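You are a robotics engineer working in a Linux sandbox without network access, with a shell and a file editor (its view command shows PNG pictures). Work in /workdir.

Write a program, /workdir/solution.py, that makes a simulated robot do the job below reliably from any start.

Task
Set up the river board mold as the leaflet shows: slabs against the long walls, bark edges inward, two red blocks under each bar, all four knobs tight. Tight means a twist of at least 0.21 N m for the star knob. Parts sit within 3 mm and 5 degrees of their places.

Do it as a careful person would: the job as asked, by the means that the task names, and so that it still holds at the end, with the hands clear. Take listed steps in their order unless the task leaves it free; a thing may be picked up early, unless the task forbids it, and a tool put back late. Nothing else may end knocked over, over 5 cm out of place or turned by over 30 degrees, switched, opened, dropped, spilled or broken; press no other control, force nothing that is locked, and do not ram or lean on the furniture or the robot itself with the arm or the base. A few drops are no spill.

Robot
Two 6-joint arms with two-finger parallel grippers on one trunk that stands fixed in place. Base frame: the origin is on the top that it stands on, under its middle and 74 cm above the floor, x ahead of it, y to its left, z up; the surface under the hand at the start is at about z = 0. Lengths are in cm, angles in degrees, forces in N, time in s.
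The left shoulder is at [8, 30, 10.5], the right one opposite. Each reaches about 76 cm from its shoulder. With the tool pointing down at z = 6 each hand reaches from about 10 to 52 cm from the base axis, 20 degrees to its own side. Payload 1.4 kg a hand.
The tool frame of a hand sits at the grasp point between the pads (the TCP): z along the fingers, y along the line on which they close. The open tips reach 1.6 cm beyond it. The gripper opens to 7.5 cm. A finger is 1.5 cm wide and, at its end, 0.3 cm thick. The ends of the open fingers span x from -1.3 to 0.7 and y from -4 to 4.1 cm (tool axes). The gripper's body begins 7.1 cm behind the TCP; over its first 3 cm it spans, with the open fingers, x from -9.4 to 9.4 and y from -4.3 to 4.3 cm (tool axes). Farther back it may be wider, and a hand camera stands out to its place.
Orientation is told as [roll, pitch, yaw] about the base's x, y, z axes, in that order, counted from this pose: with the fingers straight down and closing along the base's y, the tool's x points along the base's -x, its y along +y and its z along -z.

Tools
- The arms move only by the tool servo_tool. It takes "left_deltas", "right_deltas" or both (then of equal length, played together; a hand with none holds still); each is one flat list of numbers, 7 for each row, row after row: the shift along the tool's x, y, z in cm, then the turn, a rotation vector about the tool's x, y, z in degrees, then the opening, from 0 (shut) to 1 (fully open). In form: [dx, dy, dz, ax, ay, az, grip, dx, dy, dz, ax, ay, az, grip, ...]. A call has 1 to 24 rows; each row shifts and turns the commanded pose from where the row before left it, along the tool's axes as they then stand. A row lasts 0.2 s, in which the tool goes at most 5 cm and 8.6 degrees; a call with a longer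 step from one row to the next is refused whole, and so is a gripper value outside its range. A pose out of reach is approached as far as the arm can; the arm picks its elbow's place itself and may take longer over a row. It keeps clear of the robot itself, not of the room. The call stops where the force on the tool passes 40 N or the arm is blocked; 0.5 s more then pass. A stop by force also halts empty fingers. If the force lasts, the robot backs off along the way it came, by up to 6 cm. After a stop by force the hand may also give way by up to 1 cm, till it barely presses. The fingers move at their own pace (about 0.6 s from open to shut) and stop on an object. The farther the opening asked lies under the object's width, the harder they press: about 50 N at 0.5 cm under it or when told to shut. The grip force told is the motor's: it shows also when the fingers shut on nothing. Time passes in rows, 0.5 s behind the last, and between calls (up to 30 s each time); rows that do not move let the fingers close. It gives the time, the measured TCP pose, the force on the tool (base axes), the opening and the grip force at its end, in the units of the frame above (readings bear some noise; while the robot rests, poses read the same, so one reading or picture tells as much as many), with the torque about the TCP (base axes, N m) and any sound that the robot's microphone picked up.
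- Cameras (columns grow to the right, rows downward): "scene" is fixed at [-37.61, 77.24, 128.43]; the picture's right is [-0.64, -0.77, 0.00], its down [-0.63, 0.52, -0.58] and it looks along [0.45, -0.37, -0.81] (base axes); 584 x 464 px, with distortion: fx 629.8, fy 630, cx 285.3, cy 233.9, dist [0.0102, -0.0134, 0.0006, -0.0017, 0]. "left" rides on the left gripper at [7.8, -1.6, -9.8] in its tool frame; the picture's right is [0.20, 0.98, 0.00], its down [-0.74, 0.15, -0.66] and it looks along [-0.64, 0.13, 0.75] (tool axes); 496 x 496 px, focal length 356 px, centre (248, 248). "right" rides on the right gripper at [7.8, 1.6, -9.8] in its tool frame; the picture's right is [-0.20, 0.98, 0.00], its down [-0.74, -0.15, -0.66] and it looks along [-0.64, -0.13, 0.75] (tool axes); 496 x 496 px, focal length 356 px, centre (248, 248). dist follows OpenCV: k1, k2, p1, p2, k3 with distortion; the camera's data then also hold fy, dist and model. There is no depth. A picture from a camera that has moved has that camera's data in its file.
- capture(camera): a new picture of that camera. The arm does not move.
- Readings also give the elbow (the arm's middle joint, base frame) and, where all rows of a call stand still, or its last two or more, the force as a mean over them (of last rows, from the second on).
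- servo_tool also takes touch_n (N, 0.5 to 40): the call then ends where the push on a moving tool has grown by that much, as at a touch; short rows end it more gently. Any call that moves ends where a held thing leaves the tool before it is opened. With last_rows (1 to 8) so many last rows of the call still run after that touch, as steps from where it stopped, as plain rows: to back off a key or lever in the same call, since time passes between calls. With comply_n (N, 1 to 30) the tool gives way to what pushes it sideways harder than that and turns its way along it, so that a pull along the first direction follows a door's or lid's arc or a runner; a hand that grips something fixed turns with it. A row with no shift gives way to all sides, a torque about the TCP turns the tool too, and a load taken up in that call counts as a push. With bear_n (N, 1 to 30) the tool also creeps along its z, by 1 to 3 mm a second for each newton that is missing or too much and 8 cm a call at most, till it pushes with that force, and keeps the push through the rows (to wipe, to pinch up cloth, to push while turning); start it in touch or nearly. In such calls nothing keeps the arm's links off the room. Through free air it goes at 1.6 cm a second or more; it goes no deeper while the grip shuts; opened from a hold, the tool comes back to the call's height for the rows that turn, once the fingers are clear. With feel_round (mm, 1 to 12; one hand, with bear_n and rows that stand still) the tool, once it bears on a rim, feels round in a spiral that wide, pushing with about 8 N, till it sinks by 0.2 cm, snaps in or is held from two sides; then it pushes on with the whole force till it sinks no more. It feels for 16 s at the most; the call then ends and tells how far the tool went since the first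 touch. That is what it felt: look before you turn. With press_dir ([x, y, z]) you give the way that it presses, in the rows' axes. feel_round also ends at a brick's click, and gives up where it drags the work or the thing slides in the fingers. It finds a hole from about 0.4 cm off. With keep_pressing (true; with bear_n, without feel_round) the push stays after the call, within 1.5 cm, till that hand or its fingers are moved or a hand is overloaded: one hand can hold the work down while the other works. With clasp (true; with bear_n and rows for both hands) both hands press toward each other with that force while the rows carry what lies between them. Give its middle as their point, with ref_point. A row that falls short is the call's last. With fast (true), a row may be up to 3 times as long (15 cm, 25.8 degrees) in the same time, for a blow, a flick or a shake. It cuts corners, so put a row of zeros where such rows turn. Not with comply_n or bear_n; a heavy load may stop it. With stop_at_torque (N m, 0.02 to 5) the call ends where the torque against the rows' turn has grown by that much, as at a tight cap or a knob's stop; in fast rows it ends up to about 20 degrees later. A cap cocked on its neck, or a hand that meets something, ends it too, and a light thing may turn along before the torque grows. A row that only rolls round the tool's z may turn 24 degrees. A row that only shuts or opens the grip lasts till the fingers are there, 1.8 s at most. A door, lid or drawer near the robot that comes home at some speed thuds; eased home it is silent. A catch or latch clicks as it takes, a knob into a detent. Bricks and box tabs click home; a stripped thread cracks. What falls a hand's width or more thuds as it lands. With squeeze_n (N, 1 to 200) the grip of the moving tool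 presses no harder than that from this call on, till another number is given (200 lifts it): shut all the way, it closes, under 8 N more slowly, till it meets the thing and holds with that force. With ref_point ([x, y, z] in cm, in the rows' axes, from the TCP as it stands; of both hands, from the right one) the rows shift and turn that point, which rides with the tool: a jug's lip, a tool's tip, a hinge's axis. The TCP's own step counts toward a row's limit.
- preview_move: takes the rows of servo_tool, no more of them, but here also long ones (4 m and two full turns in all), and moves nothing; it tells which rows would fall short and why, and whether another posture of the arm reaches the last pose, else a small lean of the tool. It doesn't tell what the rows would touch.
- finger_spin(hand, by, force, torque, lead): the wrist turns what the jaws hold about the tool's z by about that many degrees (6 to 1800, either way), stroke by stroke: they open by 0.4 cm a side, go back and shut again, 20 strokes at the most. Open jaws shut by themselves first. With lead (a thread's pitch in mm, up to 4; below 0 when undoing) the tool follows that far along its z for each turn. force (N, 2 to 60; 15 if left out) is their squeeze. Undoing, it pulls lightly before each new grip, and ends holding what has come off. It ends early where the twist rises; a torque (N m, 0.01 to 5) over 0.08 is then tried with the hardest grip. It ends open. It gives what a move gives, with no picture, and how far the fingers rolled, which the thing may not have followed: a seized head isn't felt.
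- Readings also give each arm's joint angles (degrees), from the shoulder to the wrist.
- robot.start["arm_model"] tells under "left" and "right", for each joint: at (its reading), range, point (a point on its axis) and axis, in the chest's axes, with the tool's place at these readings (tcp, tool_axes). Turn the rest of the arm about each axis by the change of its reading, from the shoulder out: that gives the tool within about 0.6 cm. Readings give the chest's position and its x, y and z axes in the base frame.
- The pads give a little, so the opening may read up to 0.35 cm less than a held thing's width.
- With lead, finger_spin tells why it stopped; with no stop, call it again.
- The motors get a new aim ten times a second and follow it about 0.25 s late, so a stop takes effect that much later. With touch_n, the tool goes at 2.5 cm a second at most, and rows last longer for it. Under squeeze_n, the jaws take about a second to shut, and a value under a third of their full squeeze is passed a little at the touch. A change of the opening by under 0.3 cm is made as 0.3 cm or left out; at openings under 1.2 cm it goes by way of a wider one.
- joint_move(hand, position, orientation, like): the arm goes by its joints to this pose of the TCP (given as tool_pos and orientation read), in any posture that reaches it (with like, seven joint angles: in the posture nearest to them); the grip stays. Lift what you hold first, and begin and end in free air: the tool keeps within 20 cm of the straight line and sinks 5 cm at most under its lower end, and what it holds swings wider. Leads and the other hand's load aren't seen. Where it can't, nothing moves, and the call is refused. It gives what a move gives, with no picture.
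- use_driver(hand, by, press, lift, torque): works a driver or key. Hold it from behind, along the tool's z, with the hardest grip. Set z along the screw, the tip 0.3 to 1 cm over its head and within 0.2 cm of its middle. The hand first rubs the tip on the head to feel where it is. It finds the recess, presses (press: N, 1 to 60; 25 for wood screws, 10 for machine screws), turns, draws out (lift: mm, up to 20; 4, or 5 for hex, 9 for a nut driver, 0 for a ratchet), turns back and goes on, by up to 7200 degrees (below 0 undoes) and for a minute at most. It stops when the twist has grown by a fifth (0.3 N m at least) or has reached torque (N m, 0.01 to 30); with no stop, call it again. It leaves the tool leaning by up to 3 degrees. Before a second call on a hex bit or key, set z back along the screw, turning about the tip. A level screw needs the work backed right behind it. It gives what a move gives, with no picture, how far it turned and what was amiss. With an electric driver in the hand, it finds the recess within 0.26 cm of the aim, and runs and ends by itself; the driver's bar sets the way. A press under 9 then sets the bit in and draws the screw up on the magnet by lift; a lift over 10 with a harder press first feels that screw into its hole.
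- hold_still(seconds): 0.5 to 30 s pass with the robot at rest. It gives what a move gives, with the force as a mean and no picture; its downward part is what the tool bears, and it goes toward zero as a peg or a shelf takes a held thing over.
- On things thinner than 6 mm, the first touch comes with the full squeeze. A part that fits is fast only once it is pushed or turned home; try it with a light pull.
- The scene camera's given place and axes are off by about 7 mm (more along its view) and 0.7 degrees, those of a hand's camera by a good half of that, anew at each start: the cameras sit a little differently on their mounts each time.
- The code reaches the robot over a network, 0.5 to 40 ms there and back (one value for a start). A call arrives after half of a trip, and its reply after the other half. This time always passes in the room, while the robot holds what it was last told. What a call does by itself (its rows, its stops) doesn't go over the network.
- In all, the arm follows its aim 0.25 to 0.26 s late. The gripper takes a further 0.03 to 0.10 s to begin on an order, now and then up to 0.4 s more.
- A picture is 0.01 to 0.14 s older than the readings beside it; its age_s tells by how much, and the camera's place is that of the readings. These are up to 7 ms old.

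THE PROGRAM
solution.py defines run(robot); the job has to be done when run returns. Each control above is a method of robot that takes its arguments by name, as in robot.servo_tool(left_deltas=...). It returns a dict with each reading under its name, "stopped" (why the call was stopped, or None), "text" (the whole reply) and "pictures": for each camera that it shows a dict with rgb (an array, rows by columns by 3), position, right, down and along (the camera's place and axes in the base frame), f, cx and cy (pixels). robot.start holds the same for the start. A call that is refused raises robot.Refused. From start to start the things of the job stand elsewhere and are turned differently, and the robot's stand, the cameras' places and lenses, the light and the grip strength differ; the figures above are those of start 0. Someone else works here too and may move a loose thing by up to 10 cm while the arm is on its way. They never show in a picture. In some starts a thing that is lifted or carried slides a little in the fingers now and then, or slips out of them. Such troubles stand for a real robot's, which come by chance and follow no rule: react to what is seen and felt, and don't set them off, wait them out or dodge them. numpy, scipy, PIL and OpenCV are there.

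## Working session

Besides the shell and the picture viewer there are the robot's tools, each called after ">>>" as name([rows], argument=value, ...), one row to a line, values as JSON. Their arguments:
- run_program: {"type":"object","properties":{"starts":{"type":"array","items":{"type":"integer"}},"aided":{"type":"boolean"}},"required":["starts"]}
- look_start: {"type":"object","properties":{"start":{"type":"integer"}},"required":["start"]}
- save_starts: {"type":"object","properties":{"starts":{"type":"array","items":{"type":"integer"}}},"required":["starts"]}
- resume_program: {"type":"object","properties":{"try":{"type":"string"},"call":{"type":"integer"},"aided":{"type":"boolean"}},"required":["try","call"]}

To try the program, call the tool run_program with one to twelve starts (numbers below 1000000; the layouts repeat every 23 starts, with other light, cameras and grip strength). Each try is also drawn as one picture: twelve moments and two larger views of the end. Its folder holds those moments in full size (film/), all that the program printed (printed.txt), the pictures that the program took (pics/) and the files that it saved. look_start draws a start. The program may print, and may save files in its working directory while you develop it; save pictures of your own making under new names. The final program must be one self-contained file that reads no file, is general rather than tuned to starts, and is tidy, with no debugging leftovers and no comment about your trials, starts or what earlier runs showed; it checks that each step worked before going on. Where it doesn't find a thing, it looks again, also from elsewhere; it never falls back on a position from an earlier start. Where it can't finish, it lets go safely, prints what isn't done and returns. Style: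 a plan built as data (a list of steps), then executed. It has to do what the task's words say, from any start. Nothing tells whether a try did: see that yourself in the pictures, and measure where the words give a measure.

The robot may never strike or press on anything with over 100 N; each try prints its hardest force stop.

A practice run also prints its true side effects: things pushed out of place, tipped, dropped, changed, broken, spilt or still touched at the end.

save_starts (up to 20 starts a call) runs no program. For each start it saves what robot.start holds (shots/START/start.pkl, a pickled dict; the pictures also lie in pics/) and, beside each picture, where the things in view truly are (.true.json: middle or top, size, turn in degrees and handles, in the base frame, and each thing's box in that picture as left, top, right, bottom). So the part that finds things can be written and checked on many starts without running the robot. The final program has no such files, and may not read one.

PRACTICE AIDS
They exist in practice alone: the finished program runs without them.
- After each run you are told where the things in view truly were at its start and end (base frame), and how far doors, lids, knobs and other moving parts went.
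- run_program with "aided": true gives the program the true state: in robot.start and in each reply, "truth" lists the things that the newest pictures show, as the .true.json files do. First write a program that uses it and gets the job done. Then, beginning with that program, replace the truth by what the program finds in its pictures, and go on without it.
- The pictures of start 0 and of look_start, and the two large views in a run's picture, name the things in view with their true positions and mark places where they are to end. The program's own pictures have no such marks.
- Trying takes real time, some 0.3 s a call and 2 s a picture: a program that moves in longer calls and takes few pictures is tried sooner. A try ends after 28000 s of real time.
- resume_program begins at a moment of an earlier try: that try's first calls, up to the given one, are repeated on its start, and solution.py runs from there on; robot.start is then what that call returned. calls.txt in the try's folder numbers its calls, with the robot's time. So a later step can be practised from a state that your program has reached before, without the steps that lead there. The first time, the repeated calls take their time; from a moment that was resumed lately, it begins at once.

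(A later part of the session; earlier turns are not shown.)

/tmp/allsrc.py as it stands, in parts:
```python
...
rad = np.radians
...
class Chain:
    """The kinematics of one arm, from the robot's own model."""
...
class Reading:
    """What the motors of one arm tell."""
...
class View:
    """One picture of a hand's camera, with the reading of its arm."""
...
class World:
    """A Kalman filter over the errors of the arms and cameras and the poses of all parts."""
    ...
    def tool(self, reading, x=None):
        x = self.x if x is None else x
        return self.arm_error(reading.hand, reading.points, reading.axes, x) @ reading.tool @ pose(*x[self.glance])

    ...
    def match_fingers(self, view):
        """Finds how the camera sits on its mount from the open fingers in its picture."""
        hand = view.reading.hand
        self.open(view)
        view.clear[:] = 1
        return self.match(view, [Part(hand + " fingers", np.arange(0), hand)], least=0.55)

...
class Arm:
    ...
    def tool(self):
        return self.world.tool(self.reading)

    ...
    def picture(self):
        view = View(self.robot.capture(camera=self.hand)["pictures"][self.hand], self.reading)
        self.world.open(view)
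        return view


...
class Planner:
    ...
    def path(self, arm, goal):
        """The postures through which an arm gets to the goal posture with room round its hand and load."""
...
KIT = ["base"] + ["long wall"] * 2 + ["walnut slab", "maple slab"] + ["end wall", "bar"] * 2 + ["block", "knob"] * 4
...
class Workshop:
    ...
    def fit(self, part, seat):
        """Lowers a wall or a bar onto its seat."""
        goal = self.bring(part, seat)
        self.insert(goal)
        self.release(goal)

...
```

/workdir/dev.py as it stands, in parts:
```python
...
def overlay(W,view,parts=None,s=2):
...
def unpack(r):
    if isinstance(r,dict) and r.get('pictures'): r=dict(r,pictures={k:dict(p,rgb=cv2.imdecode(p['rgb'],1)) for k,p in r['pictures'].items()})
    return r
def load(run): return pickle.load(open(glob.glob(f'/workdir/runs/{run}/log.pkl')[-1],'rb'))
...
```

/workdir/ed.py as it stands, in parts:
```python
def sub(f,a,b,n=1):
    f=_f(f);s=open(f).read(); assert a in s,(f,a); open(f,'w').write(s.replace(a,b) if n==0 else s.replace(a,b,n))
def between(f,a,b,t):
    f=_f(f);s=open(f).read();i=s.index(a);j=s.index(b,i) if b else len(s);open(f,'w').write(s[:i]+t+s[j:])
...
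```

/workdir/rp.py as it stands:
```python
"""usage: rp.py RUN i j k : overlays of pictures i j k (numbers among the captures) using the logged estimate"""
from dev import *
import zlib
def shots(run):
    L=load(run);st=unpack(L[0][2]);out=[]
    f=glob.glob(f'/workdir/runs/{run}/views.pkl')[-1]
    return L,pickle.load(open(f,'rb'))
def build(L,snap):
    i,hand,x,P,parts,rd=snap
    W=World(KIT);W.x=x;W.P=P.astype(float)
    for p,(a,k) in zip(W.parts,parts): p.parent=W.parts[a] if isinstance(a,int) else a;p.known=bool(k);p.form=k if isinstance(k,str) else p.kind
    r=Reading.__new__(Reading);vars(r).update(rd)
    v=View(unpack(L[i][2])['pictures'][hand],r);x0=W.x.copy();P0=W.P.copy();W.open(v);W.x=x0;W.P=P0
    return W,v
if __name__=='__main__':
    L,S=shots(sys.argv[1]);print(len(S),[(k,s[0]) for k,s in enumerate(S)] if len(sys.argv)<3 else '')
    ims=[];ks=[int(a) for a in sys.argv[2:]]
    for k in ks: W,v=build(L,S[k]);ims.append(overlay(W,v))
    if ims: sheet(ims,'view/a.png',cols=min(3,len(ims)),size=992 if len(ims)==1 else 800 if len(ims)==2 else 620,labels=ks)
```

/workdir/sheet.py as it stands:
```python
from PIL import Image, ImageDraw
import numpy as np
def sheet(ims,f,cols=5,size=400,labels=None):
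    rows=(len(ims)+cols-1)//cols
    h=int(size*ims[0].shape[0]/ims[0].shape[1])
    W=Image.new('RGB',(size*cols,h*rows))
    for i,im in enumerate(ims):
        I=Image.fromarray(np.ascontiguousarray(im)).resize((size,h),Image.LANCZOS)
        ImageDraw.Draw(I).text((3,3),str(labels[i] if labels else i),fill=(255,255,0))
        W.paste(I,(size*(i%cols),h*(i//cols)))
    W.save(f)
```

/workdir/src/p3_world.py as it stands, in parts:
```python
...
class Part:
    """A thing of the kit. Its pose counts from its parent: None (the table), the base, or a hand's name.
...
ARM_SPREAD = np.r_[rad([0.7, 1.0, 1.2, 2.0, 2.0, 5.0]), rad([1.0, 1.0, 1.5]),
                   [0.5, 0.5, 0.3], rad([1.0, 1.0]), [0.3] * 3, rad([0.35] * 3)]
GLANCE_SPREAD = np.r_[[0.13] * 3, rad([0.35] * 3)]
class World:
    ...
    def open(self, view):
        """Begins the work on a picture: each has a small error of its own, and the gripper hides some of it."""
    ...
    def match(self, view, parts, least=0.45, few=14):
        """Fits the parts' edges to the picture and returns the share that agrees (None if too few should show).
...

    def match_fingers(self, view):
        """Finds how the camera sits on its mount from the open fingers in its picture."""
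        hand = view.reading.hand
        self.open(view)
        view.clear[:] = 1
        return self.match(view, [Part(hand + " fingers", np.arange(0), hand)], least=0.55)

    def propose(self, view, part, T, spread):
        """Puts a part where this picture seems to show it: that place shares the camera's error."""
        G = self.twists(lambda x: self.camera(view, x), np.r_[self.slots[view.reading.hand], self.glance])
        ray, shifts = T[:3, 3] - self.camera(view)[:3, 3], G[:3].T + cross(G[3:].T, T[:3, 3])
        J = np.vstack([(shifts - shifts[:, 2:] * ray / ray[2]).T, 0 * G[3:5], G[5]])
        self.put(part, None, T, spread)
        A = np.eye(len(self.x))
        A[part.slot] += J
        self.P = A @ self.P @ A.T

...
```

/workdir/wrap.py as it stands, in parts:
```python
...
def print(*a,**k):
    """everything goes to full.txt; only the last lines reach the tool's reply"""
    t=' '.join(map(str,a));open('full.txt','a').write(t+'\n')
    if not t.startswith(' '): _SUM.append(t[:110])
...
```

View /workdir/view/a.png

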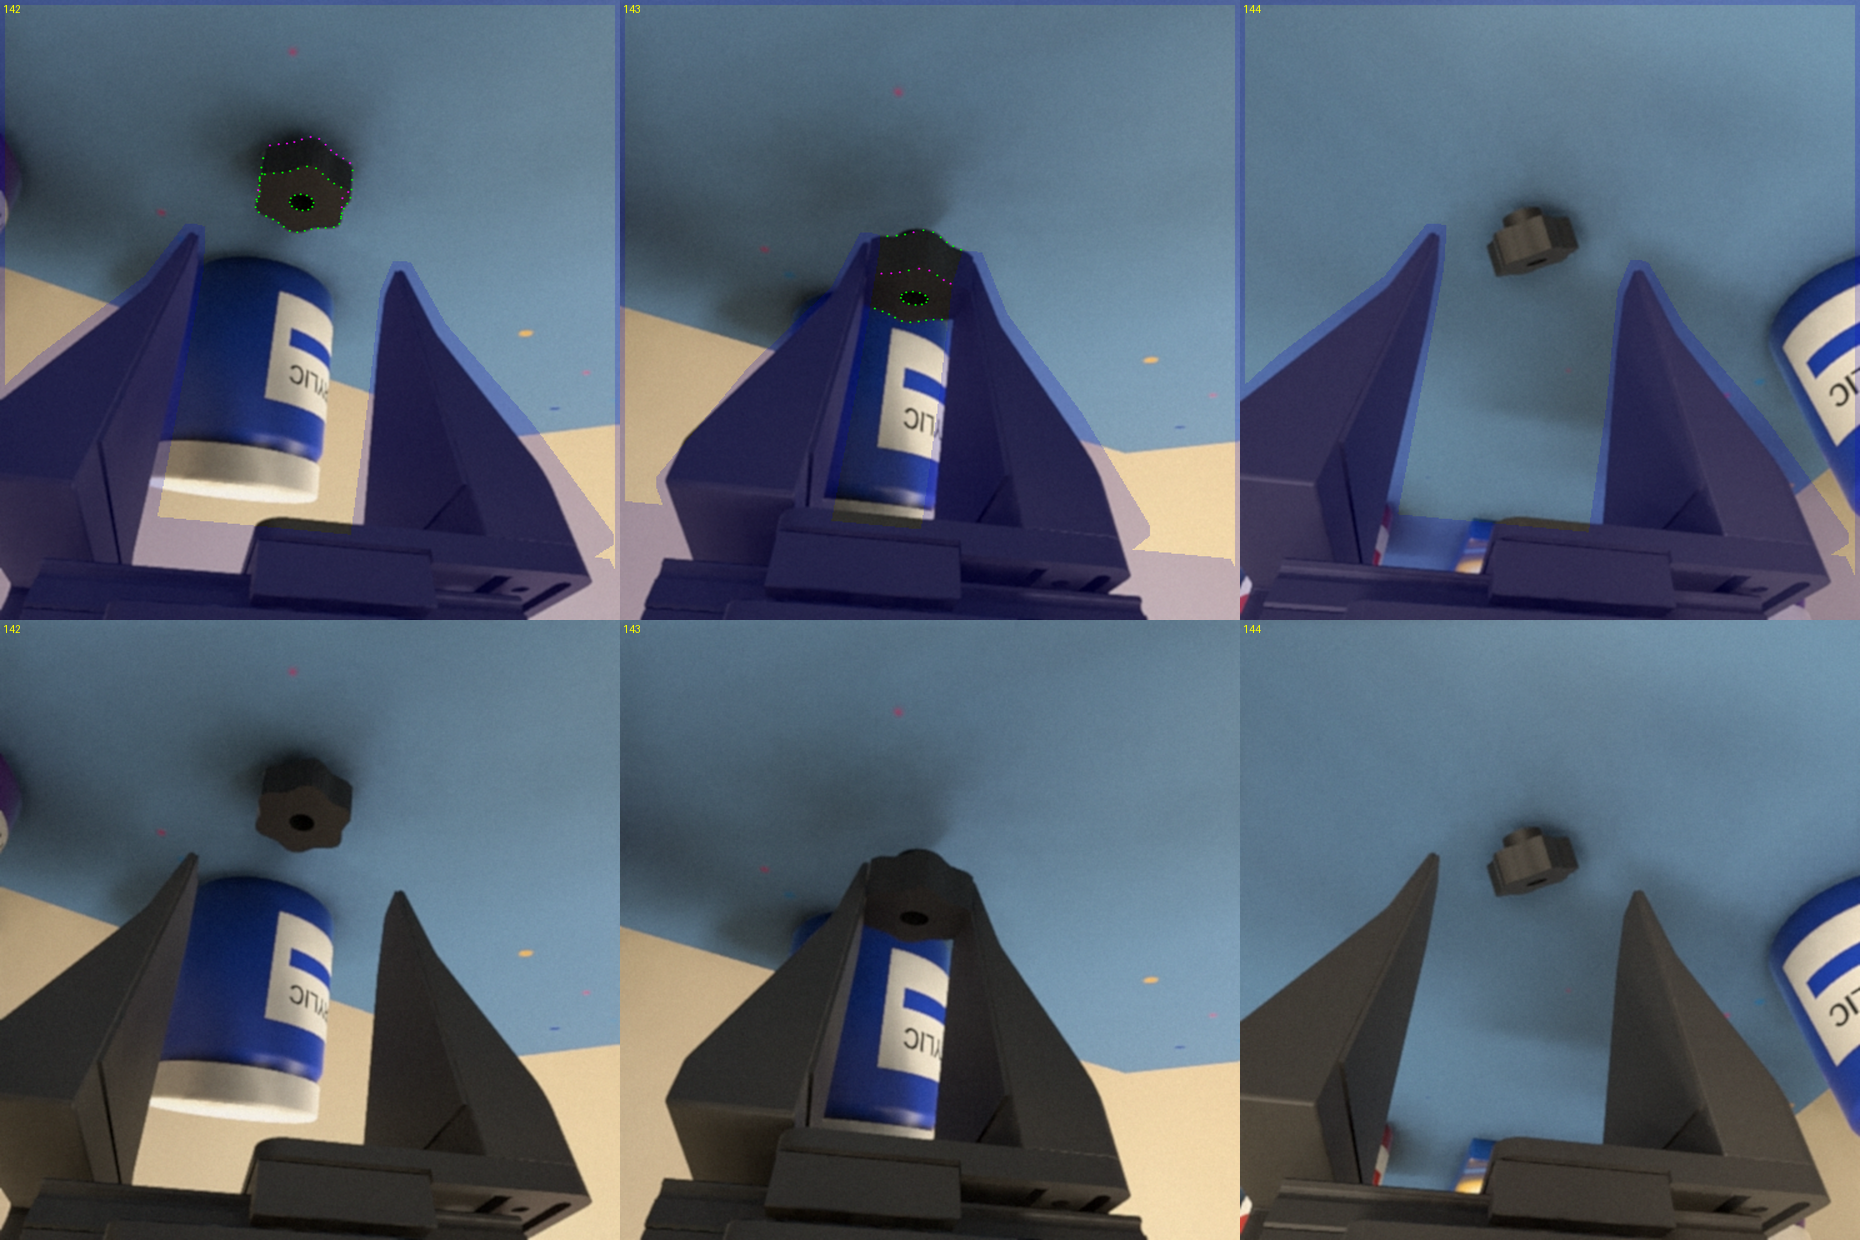

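```bash
cd /workdir && python3 - <<'E'
from dev import *
from rp import *
L,S=shots('042_start84')
for i in range(762,775):
    r=unpack(L[i][2])
    if 'left_tool_pos' in r: print(i,L[i][0], len(L[i][1].get('left_deltas',[]))//7,{k:v for k,v in L[i][1].items() if 'deltas' not in k}, r['left_tool_pos'],r['left_orientation'],r['left_grip_width'],r['left_ft_force'],r['left_joint angles'],r['time_s'])
E
grep -h "set down" runs/04[2]_*/full.txt | awk '{gsub(/[\[\]]/," "); print $5}' | sort -n | awk '{a[NR]=$1} END{print NR; for(i=1;i<=NR;i+=int(NR/25)) printf "%s ",a[i]; print a[NR-3],a[NR-2],a[NR-1],a[NR]}'
```

```text
762 servo_tool 1 {} [33.44, 71.65, 2.06] [1.3, -20.6, 115.5] 6.01 [3.6, 4.4, 0.8] [-54.7, 52.4, 0.0, 51.6, 66.7, 108.6, 59.5] 1147.0
763 servo_tool 1 {'squeeze_n': 200} [33.49, 71.62, 2.07] [1.3, -20.7, 115.4] 2.87 [1.5, 2.4, 0.0] [-54.6, 52.4, 0.0, 51.6, 66.8, 108.6, 59.5] 1148.0
764 servo_tool 2 {} [33.34, 71.42, 3.93] [1.9, -20.4, 115.2] 2.87 [0.0, -0.7, -0.5] [-54.6, 52.7, 0.0, 46.9, 71.8, 108.6, 59.6] 1148.9
766 servo_tool 18 {} [27.0, 64.28, 4.92] [0.9, -20.5, 119.2] 2.87 [1.5, 0.5, 0.5] [-56.2, 26.3, 0.0, 88.5, 56.4, 108.6, 61.6] 1153.4
767 servo_tool 4 {} [26.84, 64.4, 3.52] [0.4, -20.6, 120.0] 2.87 [-0.3, -1.5, 0.7] [-56.5, 26.8, 0.0, 91.1, 53.0, 108.6, 62.1] 1154.8
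768 servo_tool 2 {} [26.97, 64.19, 3.16] [0.8, -20.6, 119.4] 2.87 [-0.4, 1.0, 0.9] [-56.1, 27.0, 0.0, 91.5, 52.7, 108.7, 61.9] 1155.7
769 servo_tool 3 {} [26.98, 64.46, 2.53] [0.2, -20.8, 119.8] 2.87 [0.1, 0.8, 0.2] [-56.4, 27.3, 0.0, 92.6, 50.6, 108.6, 61.9] 1156.9
770 servo_tool 1 {'squeeze_n': 4} [27.02, 64.4, 2.44] [0.4, -20.8, 119.7] 2.95 [-1.3, -1.8, -0.4] [-56.2, 27.4, 0.0, 92.7, 50.6, 108.7, 61.9] 1157.6
771 servo_tool 1 {'squeeze_n': 4} [27.0, 64.41, 2.44] [0.3, -20.8, 119.7] 5.95 [-0.7, 0.4, 0.2] [-56.3, 27.4, 0.0, 92.7, 50.6, 108.7, 61.9] 1158.5
772 servo_tool 2 {} [26.73, 64.03, 4.56] [1.9, -20.1, 119.2] 5.95 [-0.3, -0.7, -1.9] [-56.3, 26.7, 0.0, 88.6, 56.9, 108.7, 62.0] 1159.5
773 servo_tool 23 {} [26.48, 65.1, 6.11] [-1.2, 0.1, 0.7] 5.95 [0.0, 0.4, 1.2] [-54.9, 38.2, 0.0, 68.2, 74.7, 89.4, -54.3] 1165.4
69
-0.21 -0.14 -0.11 -0.07 -0.05 -0.03 -0.02 -0.02 -0.01 -0.01 -0. 0. 0.01 0.02 0.02 0.03 0.05 0.05 0.05 0.05 0.06 0.08 0.08 0.11 0.11 0.13 0.15 0.18 0.19 0.23 0.24 0.25 0.34 0.39 0.66 0.34 0.39 0.5 0.66
```

```bash
cd /workdir && grep -n "MISSED" runs/042_start91/full.txt | head -3; n=$(grep -n "MISSED" runs/042_start91/full.txt | head -1 | cut -d: -f1); sed -n "$((n-25)),$((n+75))p" runs/042_start91/full.txt | grep -v "settle" | cut -c1-150; grep -c "" runs/042_start91/full.txt; grep "survey" runs/042_start91/full.txt
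```

```text
486:MISSED block 0.0
493:MISSED block 0.0
500:MISSED block 0.0
   held [ 0.16  0.03 -1.98  0.24 -1.88  0.  ] 2.16
   follow base 0.85 0.03
   follow base 0.85 0.4
  align [-0.19  0.57 -0.03] [0.19 0.57 0.03]
    [pic 82]
   follow block 0.95 0.075
   held [ 0.16  0.03 -1.98  0.24 -1.88  0.  ] 2.16
   follow base 0.82 0.03
   follow base 0.83 0.4
  align [-0.56 -0.56  0.96] [0.56 0.56 0.96]
  laid [-0.56 -0.56  1.96] 
    [pic 83]
   follow base 0.93 0.03
   follow block 0.91 0.35
 INSPECT block [ 0.4  -1.43  0.11] [0.4  1.43 0.11] 
 == checkpoint 380  t=509
   excess 1.6
    [pic 84]
   follow block 0.99 0.5
 pick block right [ 30.07 -19.84   0.  ] moved 0.95 0.2
MISSED block 0.0
    [pic 85]
   follow block 0.99 0.5
 pick block right [ 30.13 -19.61   0.  ] moved 0.24 0.0
MISSED block 0.0
    [pic 86]
   follow block 0.99 0.5
 pick block right [ 30.05 -19.48   0.01] moved 0.15 0.3
MISSED block 0.0
    [pic 87]
   follow block 0.99 0.5
 pick block right [ 30.   -19.47   0.01] moved 0.05 0.0
MISSED block 0.0
   excess 1.4
    [pic 88]
   follow block 0.97 0.5
 pick block right [ 30.01 -19.57   0.01] moved 0.09 0.1
MISSED block 0.0
    [pic 89]
   follow block 0.99 0.5
 pick block right [ 30.01 -19.6    0.01] moved 0.03 0.3
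MISSED block 0.0
    [pic 90]
   follow block 0.97 0.5
 pick block right [ 29.96 -19.5    0.02] moved 0.11 0.3
MISSED block 0.0
    [pic 91]
   follow block 0.99 0.5
 pick block right [ 29.95 -19.5    0.01] moved 0.01 0.1
MISSED block 0.0
   excess 1.3
   excess 1.3
    [pic 92]
   follow block 0.99 0.5
 pick block right [ 29.96 -19.56   0.01] moved 0.07 0.2
MISSED block 0.0
Trouble with the block: the block could not be taken
 == checkpoint 455 trouble t=607
 == checkpoint 457  t=609
    [pic 93]
   follow block 1.0 0.5
 pick block right [ 36.67 -19.92   0.02] moved 0.92 0.1
MISSED block 0.0
    [pic 94]
   follow block 1.0 0.5
 pick block right [ 36.49 -19.8    0.02] moved 0.21 0.3
1202
survey 17 [ 0.47 -0.13 -0.2  -0.42  0.7   1.16]
```

```bash
cd /workdir && sed -n '478,500p' runs/042_start91/full.txt | cut -c1-150; python3 - <<'E'
from dev import *
from rp import *
L,S=shots('042_start91')
for i in range(380,400):
    r=unpack(L[i][2])
    if 'right_tool_pos' in r: print(i,L[i][0], len(L[i][1].get('right_deltas',[]))//7,{k:v for k,v in L[i][1].items() if 'deltas' not in k}, r['right_tool_pos'],r['right_orientation'],r['right_grip_width'],r['right_ft_force'],r['right_joint angles'],r['time_s'])
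ims=[]
for k in (84,85,93):
    W,v=build(L,S[k]); ims.append(overlay(W,v))
    x=W.x[W.slots['right']]; print(np.degrees(x[:9]).round(2),x[9:12].round(2),np.degrees(x[12:14]).round(2),x[14:17].round(2),np.degrees(x[17:]).round(2))
    print(W.tool(v.reading)[:3,3], v.reading.tool[:3,3])
sheet(ims,'view/a.png',cols=3,size=620,labels=[84,85,93])
E
```

```text
 == checkpoint 380  t=509
   excess 1.6
    [pic 84]
   follow block 0.99 0.5
 pick block right [ 30.07 -19.84   0.  ] moved 0.95 0.2
   settle [ 0.71  1.61 -1.8 ] [ 0.02  0.23 -0.05]
   settle [ 1.8  -0.87  0.3 ] [ 0.03 -0.01 -0.25]
   settle [-0.3   0.63 -0.2 ] [0.02 0.21 0.05]
MISSED block 0.0
    [pic 85]
   follow block 0.99 0.5
 pick block right [ 30.13 -19.61   0.  ] moved 0.24 0.0
   settle [ 0.18  0.25 -0.02] [ 0.13 -0.02  0.16]
   settle [1.24 0.9  1.39] [ 0.19 -0.26  0.06]
   settle [ 0.24 -0.    0.39] [ 0.1  -0.06 -0.04]
MISSED block 0.0
    [pic 86]
   follow block 0.99 0.5
 pick block right [ 30.05 -19.48   0.01] moved 0.15 0.3
   settle [-1.01  0.13 -2.34] [-0.3   0.52 -0.09]
   settle [ 0.19 -0.67  0.86] [ 0.19 -0.08  0.3 ]
   settle [-0.15  0.31  0.86] [ 0.24 -0.42  0.2 ]
MISSED block 0.0
381 servo_tool 0 {} [19.21, -49.56, 27.34] [-20.2, 25.5, 64.5] 7.52 [-0.1, 0.0, -0.7] [-30.6, -27.8, 0.0, 102.1, 81.6, 111.8, -104.4] 516.9
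382 servo_tool 0 {} [19.21, -49.56, 27.34] [-20.2, 25.5, 64.5] 7.52 [0.1, 0.3, 1.0] [-30.6, -27.8, 0.0, 102.1, 81.6, 111.8, -104.4] 518.6
383 servo_tool 20 {} [31.17, -19.94, 5.82] [1.7, 0.2, 28.7] 5.4 [0.6, 0.4, 1.0] [21.9, 11.5, 0.0, 107.3, 61.6, 88.3, -6.9] 523.4
385 servo_tool 3 {} [29.81, -19.45, 5.44] [2.1, 0.6, 28.9] 5.4 [3.2, 0.3, 0.1] [23.5, 9.9, 0.0, 110.2, 60.6, 87.9, -5.4] 524.7
386 servo_tool 4 {} [29.98, -19.71, 3.16] [2.0, 0.5, 28.7] 5.4 [0.5, 0.4, 1.3] [23.0, 11.6, 0.0, 113.7, 55.5, 88.0, -5.7] 526.1
387 servo_tool 1 {} [29.77, -19.56, 3.11] [2.1, 0.7, 29.0] 5.4 [2.1, -0.3, -0.1] [23.4, 11.5, 0.0, 113.9, 55.5, 88.0, -5.6] 526.8
388 servo_tool 1 {'squeeze_n': 200} [29.66, -19.49, 3.07] [2.1, 0.7, 29.1] 0.0 [1.2, 0.1, 0.1] [23.6, 11.4, 0.0, 114.2, 55.3, 88.0, -5.5] 527.9
389 servo_tool 1 {'squeeze_n': 200} [29.66, -19.5, 3.07] [2.1, 0.7, 29.1] 5.36 [1.7, 0.1, -0.3] [23.6, 11.4, 0.0, 114.2, 55.3, 88.0, -5.5] 529.1
390 servo_tool 1 {} [29.28, -19.69, 5.15] [2.1, 1.1, 29.1] 5.36 [0.6, 0.3, -0.7] [23.6, 9.3, 0.0, 111.7, 60.2, 88.0, -5.5] 529.8
391 servo_tool 10 {} [29.86, -19.53, 6.11] [1.8, 0.8, -0.5] 5.36 [1.3, 1.1, 1.3] [19.2, 8.4, 0.0, 110.5, 61.3, 88.0, 19.7] 534.5
393 servo_tool 1 {} [30.02, -19.32, 5.67] [1.5, 1.0, -0.9] 5.36 [-1.3, -0.6, -0.6] [19.5, 9.3, 0.0, 110.5, 60.7, 88.3, 20.5] 535.4
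394 servo_tool 5 {} [30.12, -19.27, 3.33] [1.6, 0.9, -1.0] 5.36 [-0.1, -0.1, 0.6] [19.5, 11.0, 0.0, 114.0, 55.2, 88.2, 20.5] 536.9
395 servo_tool 1 {} [30.02, -19.36, 3.23] [1.5, 1.1, -1.1] 5.36 [-1.0, -0.3, 2.1] [19.4, 11.0, 0.0, 114.2, 55.2, 88.2, 20.5] 537.7
396 servo_tool 1 {'squeeze_n': 200} [29.87, -19.4, 3.12] [1.4, 1.3, -1.1] 0.0 [0.3, -0.2, 0.8] [19.4, 11.0, 0.0, 114.5, 55.2, 88.2, 20.5] 538.8
397 servo_tool 1 {'squeeze_n': 200} [29.87, -19.42, 3.12] [1.4, 1.3, -1.1] 5.44 [-1.1, 0.0, 1.2] [19.4, 11.0, 0.0, 114.5, 55.2, 88.2, 20.5] 539.9
398 servo_tool 1 {} [29.67, -19.44, 4.96] [0.9, 2.7, -1.0] 5.44 [-0.4, 0.7, -2.7] [19.5, 10.6, 0.0, 110.9, 60.8, 88.2, 20.5] 540.7
399 servo_tool 3 {} [29.81, -19.36, 5.25] [1.1, 2.1, -0.9] 5.44 [0.3, 0.2, -1.2] [19.6, 10.2, 0.0, 110.6, 60.8, 88.2, 20.5] 544.0
[ 0.73  0.05  0.77 -2.1   1.78 -0.41 -1.01 -0.34  0.07] [-0.06 -0.08 -0.56] [ 0.19 -0.8 ] [0.14 0.15 0.51] [-0.5   0.04  0.54]
[ 31.48 -20.13   4.64] [ 31.17 -19.94   5.82]
[ 0.75  0.1   0.8  -2.05  1.8  -0.4  -1.06 -0.28  0.3 ] [-0.06 -0.08 -0.55] [ 0.27 -0.8 ] [0.14 0.15 0.51] [-0.48  0.04  0.54]
[ 30.05 -19.76   4.89] [ 29.86 -19.53   6.11]
[ 0.75  0.46  0.72 -1.64  1.77 -0.41 -1.04  0.02  1.18] [-0.03 -0.1  -0.59] [ 0.46 -0.82] [0.13 0.17 0.51] [-0.41  0.07  0.56]
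[ 37.33 -20.04   4.9 ] [ 37.05 -19.9    6.12]
```

View /workdir/view/a.png

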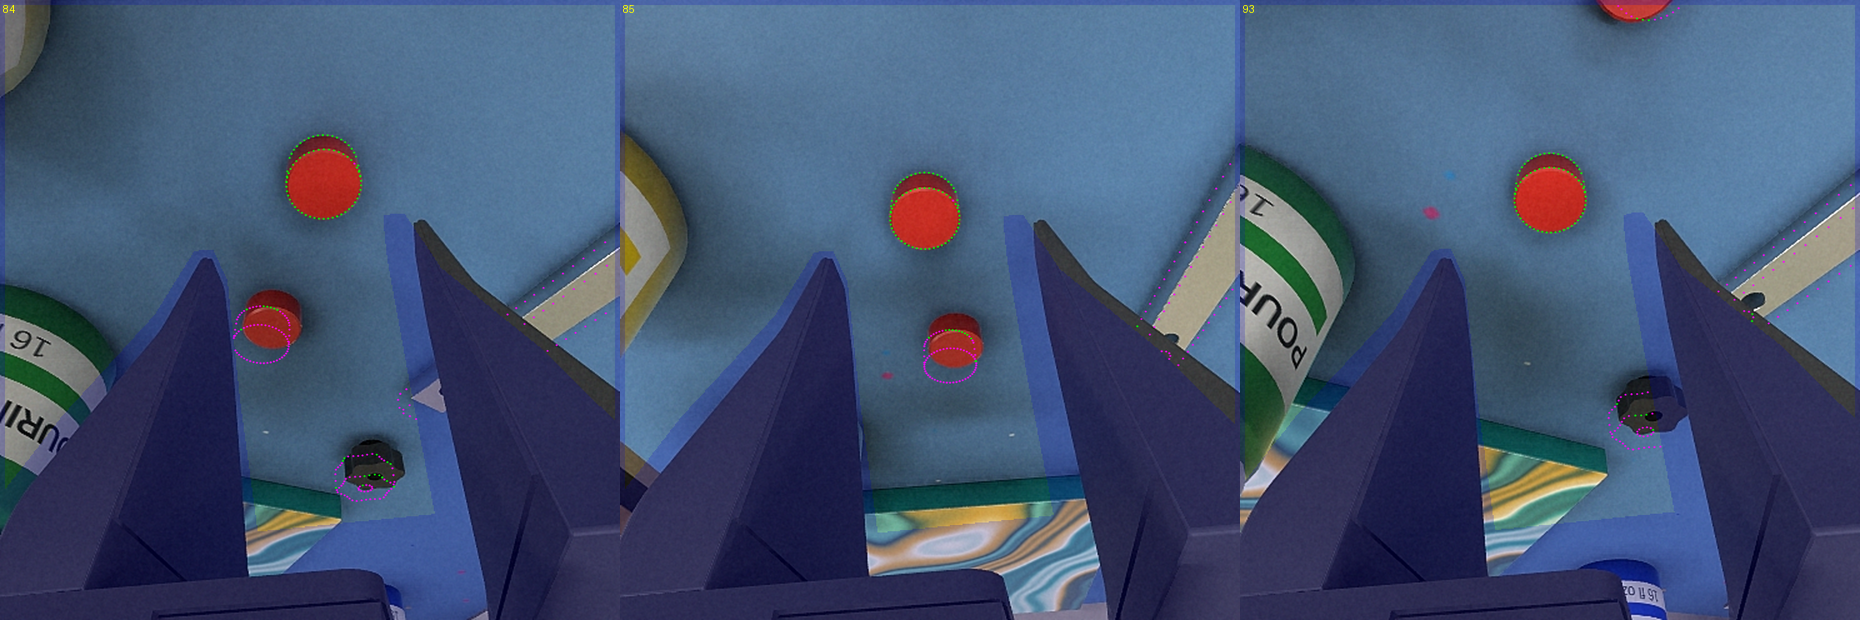

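```bash
cd /workdir && cat dev.py | head -60; cat > t80.py <<'E'
from dev import *
import sys
ims=[];lab=[]
for run in sorted(glob.glob('runs/0[34]*')):
    if not os.path.exists(run+'/log.pkl'): continue
    L=load(run[5:]);st=unpack(L[0][2])
    if 'pictures' not in st or 'arm_model' not in st or st.get('time_s',1)>0: continue
    out=[]
    for hand in ('left','right'):
        W=World(KIT);ch=Chain(st,hand);v=View(st['pictures'][hand],Reading(st,hand,ch))
        s=W.match_fingers(v);x=W.x[W.slots[hand]]
        out.append('%s %.2f %s %s'%(hand,s,x[14:17].round(2),np.degrees(x[17:]).round(1)))
    print(run[5:],*out)
E
python3 t80.py | tail -75
```

```text
import sys,pickle,glob,time,json
import numpy as np
np.set_printoptions(precision=2,suppress=True,linewidth=220)
_src=''.join(open(f).read() for f in sorted(glob.glob('/workdir/src/p*.py')))
open('/tmp/allsrc.py','w').write(_src)
exec(compile(_src,'/tmp/allsrc.py','exec'))
from sheet import sheet
def overlay(W,view,parts=None,s=2):
    im=cv2.resize(view.rgb,None,fx=s,fy=s,interpolation=cv2.INTER_CUBIC)
    m=cv2.resize(view.clear,None,fx=s,fy=s)==0; im[m]=(im[m]*0.8+[0,0,40]).astype('uint8')
    parts=parts if parts is not None else W.in_view(view)
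    if parts:
        S=W.sight(view,parts)
        if len(S.pixels):
            st,off=view.edges(S,4)
            ok=((st>0.25)&(np.abs(off)<1.3)).any(1)
            for p,o in zip(S.pixels,ok): cv2.circle(im,tuple(int(v*16) for v in (p+0.5)*s-0.5),12*s//2+4,(0,255,0) if o else (255,0,255),-1,cv2.LINE_AA,4)
    return im
def truth_pose(t):
    n=t['name'];x,y,z=t['centre'];a=rad(t['yaw'])
    k={'mold base':'base','long white wall':'long wall','yellow end wall':'end wall','clamp bar':'bar','dark walnut slab':'walnut slab','pale maple slab':'maple slab','red block':'block','star knob':'knob'}.get(n)
    if k in('end wall','bar'): a+=np.pi/2
    if k=='knob': a+=np.pi/6
    return k,pose(x,y,t['foot_top_z'][0],0,0,a)

def unpack(r):
    if isinstance(r,dict) and r.get('pictures'): r=dict(r,pictures={k:dict(p,rgb=cv2.imdecode(p['rgb'],1)) for k,p in r['pictures'].items()})
    return r
def load(run): return pickle.load(open(glob.glob(f'/workdir/runs/{run}/log.pkl')[-1],'rb'))
class EndOfLog(BaseException): pass
class Replay:
    class Refused(Exception): pass
    def __init__(s,run,strict=True): s.log=load(run);s.start=unpack(s.log[0][2]);s.i=0;s.strict=strict
    def __getattr__(s,name):
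        def f(**k):
            s.i+=1
            if s.i>=len(s.log) or s.log[s.i][0]!=name: raise EndOfLog(f'{s.i} {name}')
            r=s.log[s.i][2]
            if isinstance(r,str): raise s.Refused(r)
            return unpack(r)
        return f
def views_of(run):
    L=load(run);st=unpack(L[0][2]);K={h:Chain(st,h) for h in('left','right')};last=st;V=[]
    for n,k,r in L[1:]:
        if n=='capture':
            h=k['camera'];V.append(View(unpack(r)['pictures'][h],Reading(last,h,K[h]) if h in K else None))
        elif isinstance(r,dict) and 'left_tool_pos' in r: last=r
    return st,V
def truths(s):
    T={}
    for f in glob.glob(f'/workdir/shots/{s%23}/pics/*.true.json'):
        for t in json.load(open(f))['things']: T[(t['name'],tuple(t['centre']))]=t
    return [a for a in map(truth_pose,T.values()) if a[0]]
def checkpoint(*a): pass
def TRU(*a): return ''
def FINAL(*a): passTraceback (most recent call last):
  File "/workdir/t80.py", line 5, in <module>
    if not os.path.exists(run+'/log.pkl'): continue
           ^^
NameError: name 'os' is not defined. Did you forget to import 'os'?
```

```bash
cd /workdir && sed -i 's/^import sys$/import sys,os/' t80.py && python3 t80.py | tail -90
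```

```text
030_start46 left 0.99 [ 0.15  0.11 -0.06] [-0.3  0.   0.1] right 0.97 [0.39 0.29 0.39] [-0.1  0.3  0. ]
030_start47 left 0.96 [-0.57  0.15  0.29] [ 0.  -0.3  0.1] right 0.97 [-0.11  0.01  0.35] [ 0.1  0.1 -0. ]
030_start48 left 0.94 [-0.02  0.51  0.56] [-0.1 -0.   0.4] right 0.96 [0.   0.06 0.29] [-0.2  0.1 -0. ]
030_start49 left 0.98 [-0.08 -0.06  0.64] [-0.2  0.   0.1] right 0.99 [ 0.    0.07 -0.1 ] [0.1 0.3 0.3]
030_start50 left 1.00 [-0.06  0.12 -0.08] [-0.  -0.3 -0.1] right 0.92 [ 0.29 -0.12  0.08] [0.  0.4 0.1]
030_start51 left 0.99 [-0.35  0.38 -0.13] [-0.1 -0.4 -0.3] right 0.98 [ 0.06  0.12 -0.23] [-0.1  0.1  0.2]
030_start52 left 0.98 [ 0.06 -0.22 -0.31] [ 0.2 -0.1 -0.4] right 0.96 [-0.39  0.42 -0.55] [-0.1 -0.3 -0. ]
030_start53 left 0.98 [-0.08  0.24  0.73] [-0.3 -0.2 -0.1] right 0.98 [-0.35 -0.16  0.08] [ 0.  -0.4 -0.1]
030_start54 left 0.99 [ 0.2   0.16 -0.66] [ 0.   0.1 -0.1] right 0.98 [-0.07  0.3  -0.14] [-0.2 -0.3 -0.3]
030_start55 left 1.00 [-0.07  0.06  0.18] [-0.  -0.1  0.1] right 0.95 [-0.1   0.37  0.18] [-0.1 -0.2 -0. ]
030_start56 left 0.98 [0.33 0.21 0.73] [ 0.   0.1 -0.1] right 0.98 [ 0.18  0.16 -0.42] [ 0.1  0.1 -0. ]
030_start57 left 0.99 [-0.22 -0.38  0.1 ] [ 0.2 -0.1 -0. ] right 0.98 [ 0.06 -0.08 -0.73] [0.1 0.1 0.6]
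031_start54 left 0.99 [ 0.2   0.16 -0.66] [ 0.   0.1 -0.1] right 0.98 [-0.07  0.3  -0.14] [-0.2 -0.3 -0.3]
032_start54 left 0.99 [ 0.2   0.16 -0.66] [ 0.   0.1 -0.1] right 0.98 [-0.07  0.3  -0.14] [-0.2 -0.3 -0.3]
033_start50 left 1.00 [-0.06  0.12 -0.08] [-0.  -0.3 -0.1] right 0.92 [ 0.29 -0.12  0.08] [0.  0.4 0.1]
034_start58 left 1.00 [ 0.22  0.2  -0.28] [-0.1  0.1 -0.1] right 0.98 [-0.24  0.13  0.18] [ 0.  -0.1  0.2]
034_start59 left 0.99 [-0.1   0.13 -0.2 ] [-0.  -0.1 -0.1] right 0.97 [-0.15 -0.15  0.58] [-0.  -0.2  0.1]
034_start60 left 0.98 [0.22 0.32 0.9 ] [-0.2 -0.  -0.2] right 0.98 [ 0.13 -0.01 -0.36] [ 0.2 -0.1 -0. ]
034_start61 left 0.98 [-0.07  0.06 -0.29] [-0.1 -0.1 -0. ] right 0.98 [0.23 0.3  0.14] [-0.2  0.2  0.1]
034_start62 left 1.00 [-0.18 -0.26 -0.19] [-0.  -0.2 -0.1] right 0.98 [ 0.04 -0.47 -0.85] [ 0.2 -0.1 -0. ]
034_start63 left 0.99 [-0.16  0.03  0.1 ] [-0.3 -0.2 -0.1] right 0.96 [ 0.15 -0.13  0.27] [0.3 0.2 0.1]
034_start64 left 0.98 [ 0.02 -0.49  0.49] [0.3 0.1 0.1] right 1.00 [-0.19  0.09  0.02] [-0.2 -0.2 -0. ]
034_start65 left 1.00 [-0.15  0.11 -0.19] [-0.3 -0.1 -0.2] right 0.97 [-0.06  0.32 -0.2 ] [-0.3 -0.1  0.1]
034_start66 left 1.00 [ 0.02 -0.16 -0.08] [ 0.1 -0.2 -0.2] right 0.91 [0.08 0.32 0.81] [-0.1  0.2  0.3]
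034_start67 left 0.98 [-0.21  0.16  0.5 ] [ 0.1 -0.2  0.1] right 0.92 [0.06 0.21 0.76] [-0.3  0.   0. ]
034_start68 left 1.00 [-0.12  0.07  0.1 ] [-0.1 -0.2 -0.4] right 0.98 [0.03 0.13 0.27] [-0.1 -0.1 -0.3]
034_start77 left 1.00 [ 0.36 -0.12  0.29] [-0.1  0.2  0.1] right 1.00 [ 0.03  0.16 -0.48] [ 0.1 -0.1 -0.1]
035_start100 left 1.00 [0.13 0.17 0.1 ] [-0.2 -0.1 -0.4] right 0.99 [0.01 0.36 0.31] [0.1 0.1 0.4]
035_start69 left 1.00 [-0.1   0.24 -1.3 ] [-0.1 -0.1 -0.4] right 0.96 [-0.17  0.3  -0.28] [-0.  -0.1  0.3]
035_start70 left 0.99 [ 0.17 -0.41  0.71] [0.2 0.2 0.2] right 0.99 [ 0.33 -0.16 -0.2 ] [0.1 0.2 0. ]
035_start71 left 1.00 [-0.04 -0.23 -0.25] [ 0.1 -0.2 -0.1] right 0.98 [ 0.15 -0.31 -0.25] [-0.  -0.3 -0.6]
035_start72 left 1.00 [-0.11 -0.27  0.2 ] [ 0.1 -0.1 -0. ] right 0.99 [-0.04 -0.13  0.54] [-0.1  0.1  0. ]
035_start73 left 1.00 [-0.04  0.03 -0.05] [0.1 0.1 0.3] right 0.99 [-0.2   0.1   0.57] [ 0.  -0.1 -0.1]
035_start74 left 0.99 [ 0.04 -0.17 -0.27] [ 0.1 -0.1 -0.1] right 0.97 [ 0.42 -0.05  0.18] [-0.1  0.3  0.1]
035_start75 left 1.00 [-0.01 -0.2   1.01] [ 0.1 -0.3 -0.3] right 0.97 [-0.47 -0.01  0.18] [-0.  -0.2  0.2]
035_start76 left 0.98 [ 0.15  0.03 -0.42] [0.2 0.2 0. ] right 0.98 [-0.21  0.45 -0.5 ] [-0.2 -0.1  0.2]
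035_start78 left 1.00 [-0.31 -0.04 -0.24] [-0.  -0.2 -0.1] right 0.94 [ 0.29  0.42 -0.23] [-0.2  0.1 -0. ]
035_start79 left 0.99 [ 0.05  0.53 -0.11] [-0.3  0.1 -0. ] right 0.92 [0.35 0.03 0.11] [0.1 0.3 0.3]
035_start80 left 0.95 [-0.15  0.08 -0.29] [ 0.1 -0.1  0.1] right 0.97 [-0.34 -0.15 -0.07] [-0.1 -0.3  0.3]
036_start0 left 1.00 [-0.07  0.01 -0.52] [ 0.1 -0.   0.1] right 0.97 [-0.07  0.08  0.69] [-0.1 -0.   0.2]
036_start1 left 0.99 [ 0.   -0.16 -0.31] [ 0.2 -0.  -0.1] right 0.96 [-0.22  0.15  0.41] [-0.  -0.2 -0.1]
036_start3 left 1.00 [0.04 0.36 0.34] [-0.  -0.1 -0.1] right 1.00 [-0.26 -0.1  -0.19] [-0.2 -0.3 -0.2]
036_start6 left 1.00 [ 0.37  0.22 -0.33] [-0.   0.3  0.2] right 1.00 [-0.07 -0.02  0.56] [-0.1 -0.1  0.1]
037_start1 left 0.99 [ 0.   -0.16 -0.31] [ 0.2 -0.  -0.1] right 0.96 [-0.22  0.15  0.41] [-0.  -0.2 -0.1]
037_start3 left 1.00 [0.04 0.36 0.34] [-0.  -0.1 -0.1] right 1.00 [-0.26 -0.1  -0.19] [-0.2 -0.3 -0.2]
038_start1 left 0.99 [ 0.   -0.16 -0.31] [ 0.2 -0.  -0.1] right 0.96 [-0.22  0.15  0.41] [-0.  -0.2 -0.1]
038_start3 left 1.00 [0.04 0.36 0.34] [-0.  -0.1 -0.1] right 1.00 [-0.26 -0.1  -0.19] [-0.2 -0.3 -0.2]
040_start3 left 1.00 [0.04 0.36 0.34] [-0.  -0.1 -0.1] right 1.00 [-0.26 -0.1  -0.19] [-0.2 -0.3 -0.2]
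040_start6 left 1.00 [ 0.37  0.22 -0.33] [-0.   0.3  0.2] right 1.00 [-0.07 -0.02  0.56] [-0.1 -0.1  0.1]
041_start10 left 0.99 [-0.36 -0.31 -0.39] [ 0.1 -0.   0.5] right 0.94 [ 0.18  0.11 -0.05] [-0.3 -0.  -0.1]
041_start6 left 1.00 [ 0.37  0.22 -0.33] [-0.   0.3  0.2] right 1.00 [-0.07 -0.02  0.56] [-0.1 -0.1  0.1]
042_start123 left 1.00 [-0.02  0.45  0.92] [-0.2 -0.2 -0. ] right 1.00 [ 0.04  0.61 -0.12] [-0.  -0.  -0.2]
042_start81 left 1.00 [ 0.08 -0.08  0.09] [ 0.1 -0.   0.2] right 0.99 [-0.05 -0.14 -0.07] [0.2 0.  0.1]
042_start82 left 1.00 [-0.02  0.15  0.29] [-0.2  0.   0.1] right 1.00 [-0.12  0.08  0.33] [-0.3 -0.3 -0.2]
042_start83 left 1.00 [-0.19  0.15 -0.12] [ 0.  -0.3 -0.1] right 0.97 [ 0.11 -0.13  0.11] [-0.2  0.   0.1]
042_start84 left 1.00 [ 0.34 -0.06  0.15] [ 0.   0.2 -0.3] right 0.99 [-0.1  -0.    0.41] [0.2 0.2 0.4]
042_start85 left 1.00 [ 0.15 -0.15  0.23] [ 0.   0.2 -0. ] right 0.99 [ 0.19 -0.07 -0.71] [ 0.   0.1 -0.1]
042_start86 left 1.00 [ 0.18  0.32 -0.1 ] [-0.3  0.3  0.2] right 0.95 [ 0.25  0.43 -0.58] [0.  0.1 0.2]
042_start87 left 0.99 [0.06 0.23 0.68] [-0.1 -0.2 -0.1] right 1.00 [-0.09  0.03 -0.27] [ 0.1 -0.3 -0.3]
042_start88 left 0.99 [0.01 0.14 0.29] [-0.   0.   0.1] right 0.98 [ 0.18  0.02 -0.11] [0.1 0.1 0.1]
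042_start89 left 0.98 [0.37 0.05 0.98] [-0.3  0.1 -0.2] right 0.95 [ 0.26  0.46 -0.08] [-0.3  0.2 -0.1]
042_start90 left 1.00 [-0.15  0.24  0.04] [ 0.2 -0.3 -0.4] right 0.96 [ 0.14  0.47 -0.06] [-0.3  0.2 -0. ]
042_start91 left 0.99 [ 0.02 -0.06  0.46] [ 0.  -0.2 -0.3] right 0.54 [0. 0. 0.] [0. 0. 0.]
```

```bash
cd /workdir && cp -r src src_bak6 && cat > t81.py <<'E'
from dev import *
import sys,os
L=load('042_start91');st=unpack(L[0][2])
hand='right'
for z in (0,-1,1,-1.5):
    W=World(KIT);ch=Chain(st,hand);v=View(st['pictures'][hand],Reading(st,hand,ch))
    W.x[W.slots[hand][16]]=z
    s=W.match_fingers(v);x=W.x[W.slots[hand]]
    print('%s %.2f %s %s'%(hand,s,x[14:17].round(2),np.degrees(x[17:]).round(1)))
E
python3 t81.py; ls shots | wc -l; ls shots/0
```

```text
right 0.54 [0. 0. 0.] [0. 0. 0.]
right 0.49 [ 0.  0. -1.] [0. 0. 0.]
right 0.98 [-0.26  0.05  1.74] [-0.3  0.2  0.2]
right 0.48 [ 0.   0.  -1.5] [0. 0. 0.]
23
pics
start.pkl
```

>>> save_starts(starts=[1000,1001,1002,1003,1004,1005,1006,1007,1008,1009,1010,1011,1012,1013,1014,1015,1016,1017,1018,1019])

```text
shots/1000: start.pkl, pics/000_scene.true.json, pics/000_right.true.json, pics/000_left.true.json
shots/1001: start.pkl, pics/000_scene.true.json, pics/000_right.true.json, pics/000_left.true.json
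shots/1002: start.pkl, pics/000_scene.true.json, pics/000_right.true.json, pics/000_left.true.json
shots/1003: start.pkl, pics/000_scene.true.json, pics/000_right.true.json, pics/000_left.true.json
shots/1004: start.pkl, pics/000_scene.true.json, pics/000_right.true.json, pics/000_left.true.json
shots/1005: start.pkl, pics/000_scene.true.json, pics/000_right.true.json, pics/000_left.true.json
shots/1006: start.pkl, pics/000_scene.true.json, pics/000_right.true.json, pics/000_left.true.json
shots/1007: start.pkl, pics/000_scene.true.json, pics/000_right.true.json, pics/000_left.true.json
shots/1008: start.pkl, pics/000_scene.true.json, pics/000_right.true.json, pics/000_left.true.json
shots/1009: start.pkl, pics/000_scene.true.json, pics/000_right.true.json, pics/000_left.true.json
shots/1010: start.pkl, pics/000_scene.true.json, pics/000_right.true.json, pics/000_left.true.json
shots/1011: start.pkl, pics/000_scene.true.json, pics/000_right.true.json, pics/000_left.true.json
shots/1012: start.pkl, pics/000_scene.true.json, pics/000_right.true.json, pics/000_left.true.json
shots/1013: start.pkl, pics/000_scene.true.json, pics/000_right.true.json, pics/000_left.true.json
shots/1014: start.pkl, pics/000_scene.true.json, pics/000_right.true.json, pics/000_left.true.json
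shots/1015: start.pkl, pics/000_scene.true.json, pics/000_right.true.json, pics/000_left.true.json
shots/1016: start.pkl, pics/000_scene.true.json, pics/000_right.true.json, pics/000_left.true.json
shots/1017: start.pkl, pics/000_scene.true.json, pics/000_right.true.json, pics/000_left.true.json
shots/1018: start.pkl, pics/000_scene.true.json, pics/000_right.true.json, pics/000_left.true.json
shots/1019: start.pkl, pics/000_scene.true.json, pics/000_right.true.json, pics/000_left.true.json
```

```bash
cd /workdir && cat ed.py && python3 - <<'E'
from ed import *
between(3,'    def match_fingers(self, view):','    def propose(','''    def match_fingers(self, view):
        """Finds how the camera sits on its mount from the open fingers in its picture. Tells whether they fit."""
        hand, least = view.reading.hand, 0.85
        self.open(view)
        view.clear[:] = 1
        depth = self.slots[hand][-4]
        for self.x[depth] in (1.2, -1.2, 0.0):
            if self.match(view, [Part(hand + " fingers", np.arange(0), hand)], least) >= least:
                return True
        return False

''')
sub(3,"[0.3] * 3, rad([0.35] * 3)]","[0.3, 0.3, 0.6], rad([0.35] * 3)]")
E
sed -n '/def match_fingers/,/def propose/p' src/p3_world.py
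```

```text
def sub(f,a,b,n=1):
    f=_f(f);s=open(f).read(); assert a in s,(f,a); open(f,'w').write(s.replace(a,b) if n==0 else s.replace(a,b,n))
def between(f,a,b,t):
    f=_f(f);s=open(f).read();i=s.index(a);j=s.index(b,i) if b else len(s);open(f,'w').write(s[:i]+t+s[j:])
import glob
def _f(f): return glob.glob('/workdir/src/p%s*.py'%f)[0] if isinstance(f,int) else f
    def match_fingers(self, view):
        """Finds how the camera sits on its mount from the open fingers in its picture. Tells whether they fit."""
        hand, least = view.reading.hand, 0.85
        self.open(view)
        view.clear[:] = 1
        depth = self.slots[hand][-4]
        for self.x[depth] in (1.2, -1.2, 0.0):
            if self.match(view, [Part(hand + " fingers", np.arange(0), hand)], least) >= least:
                return True
        return False

    def propose(self, view, part, T, spread):
```

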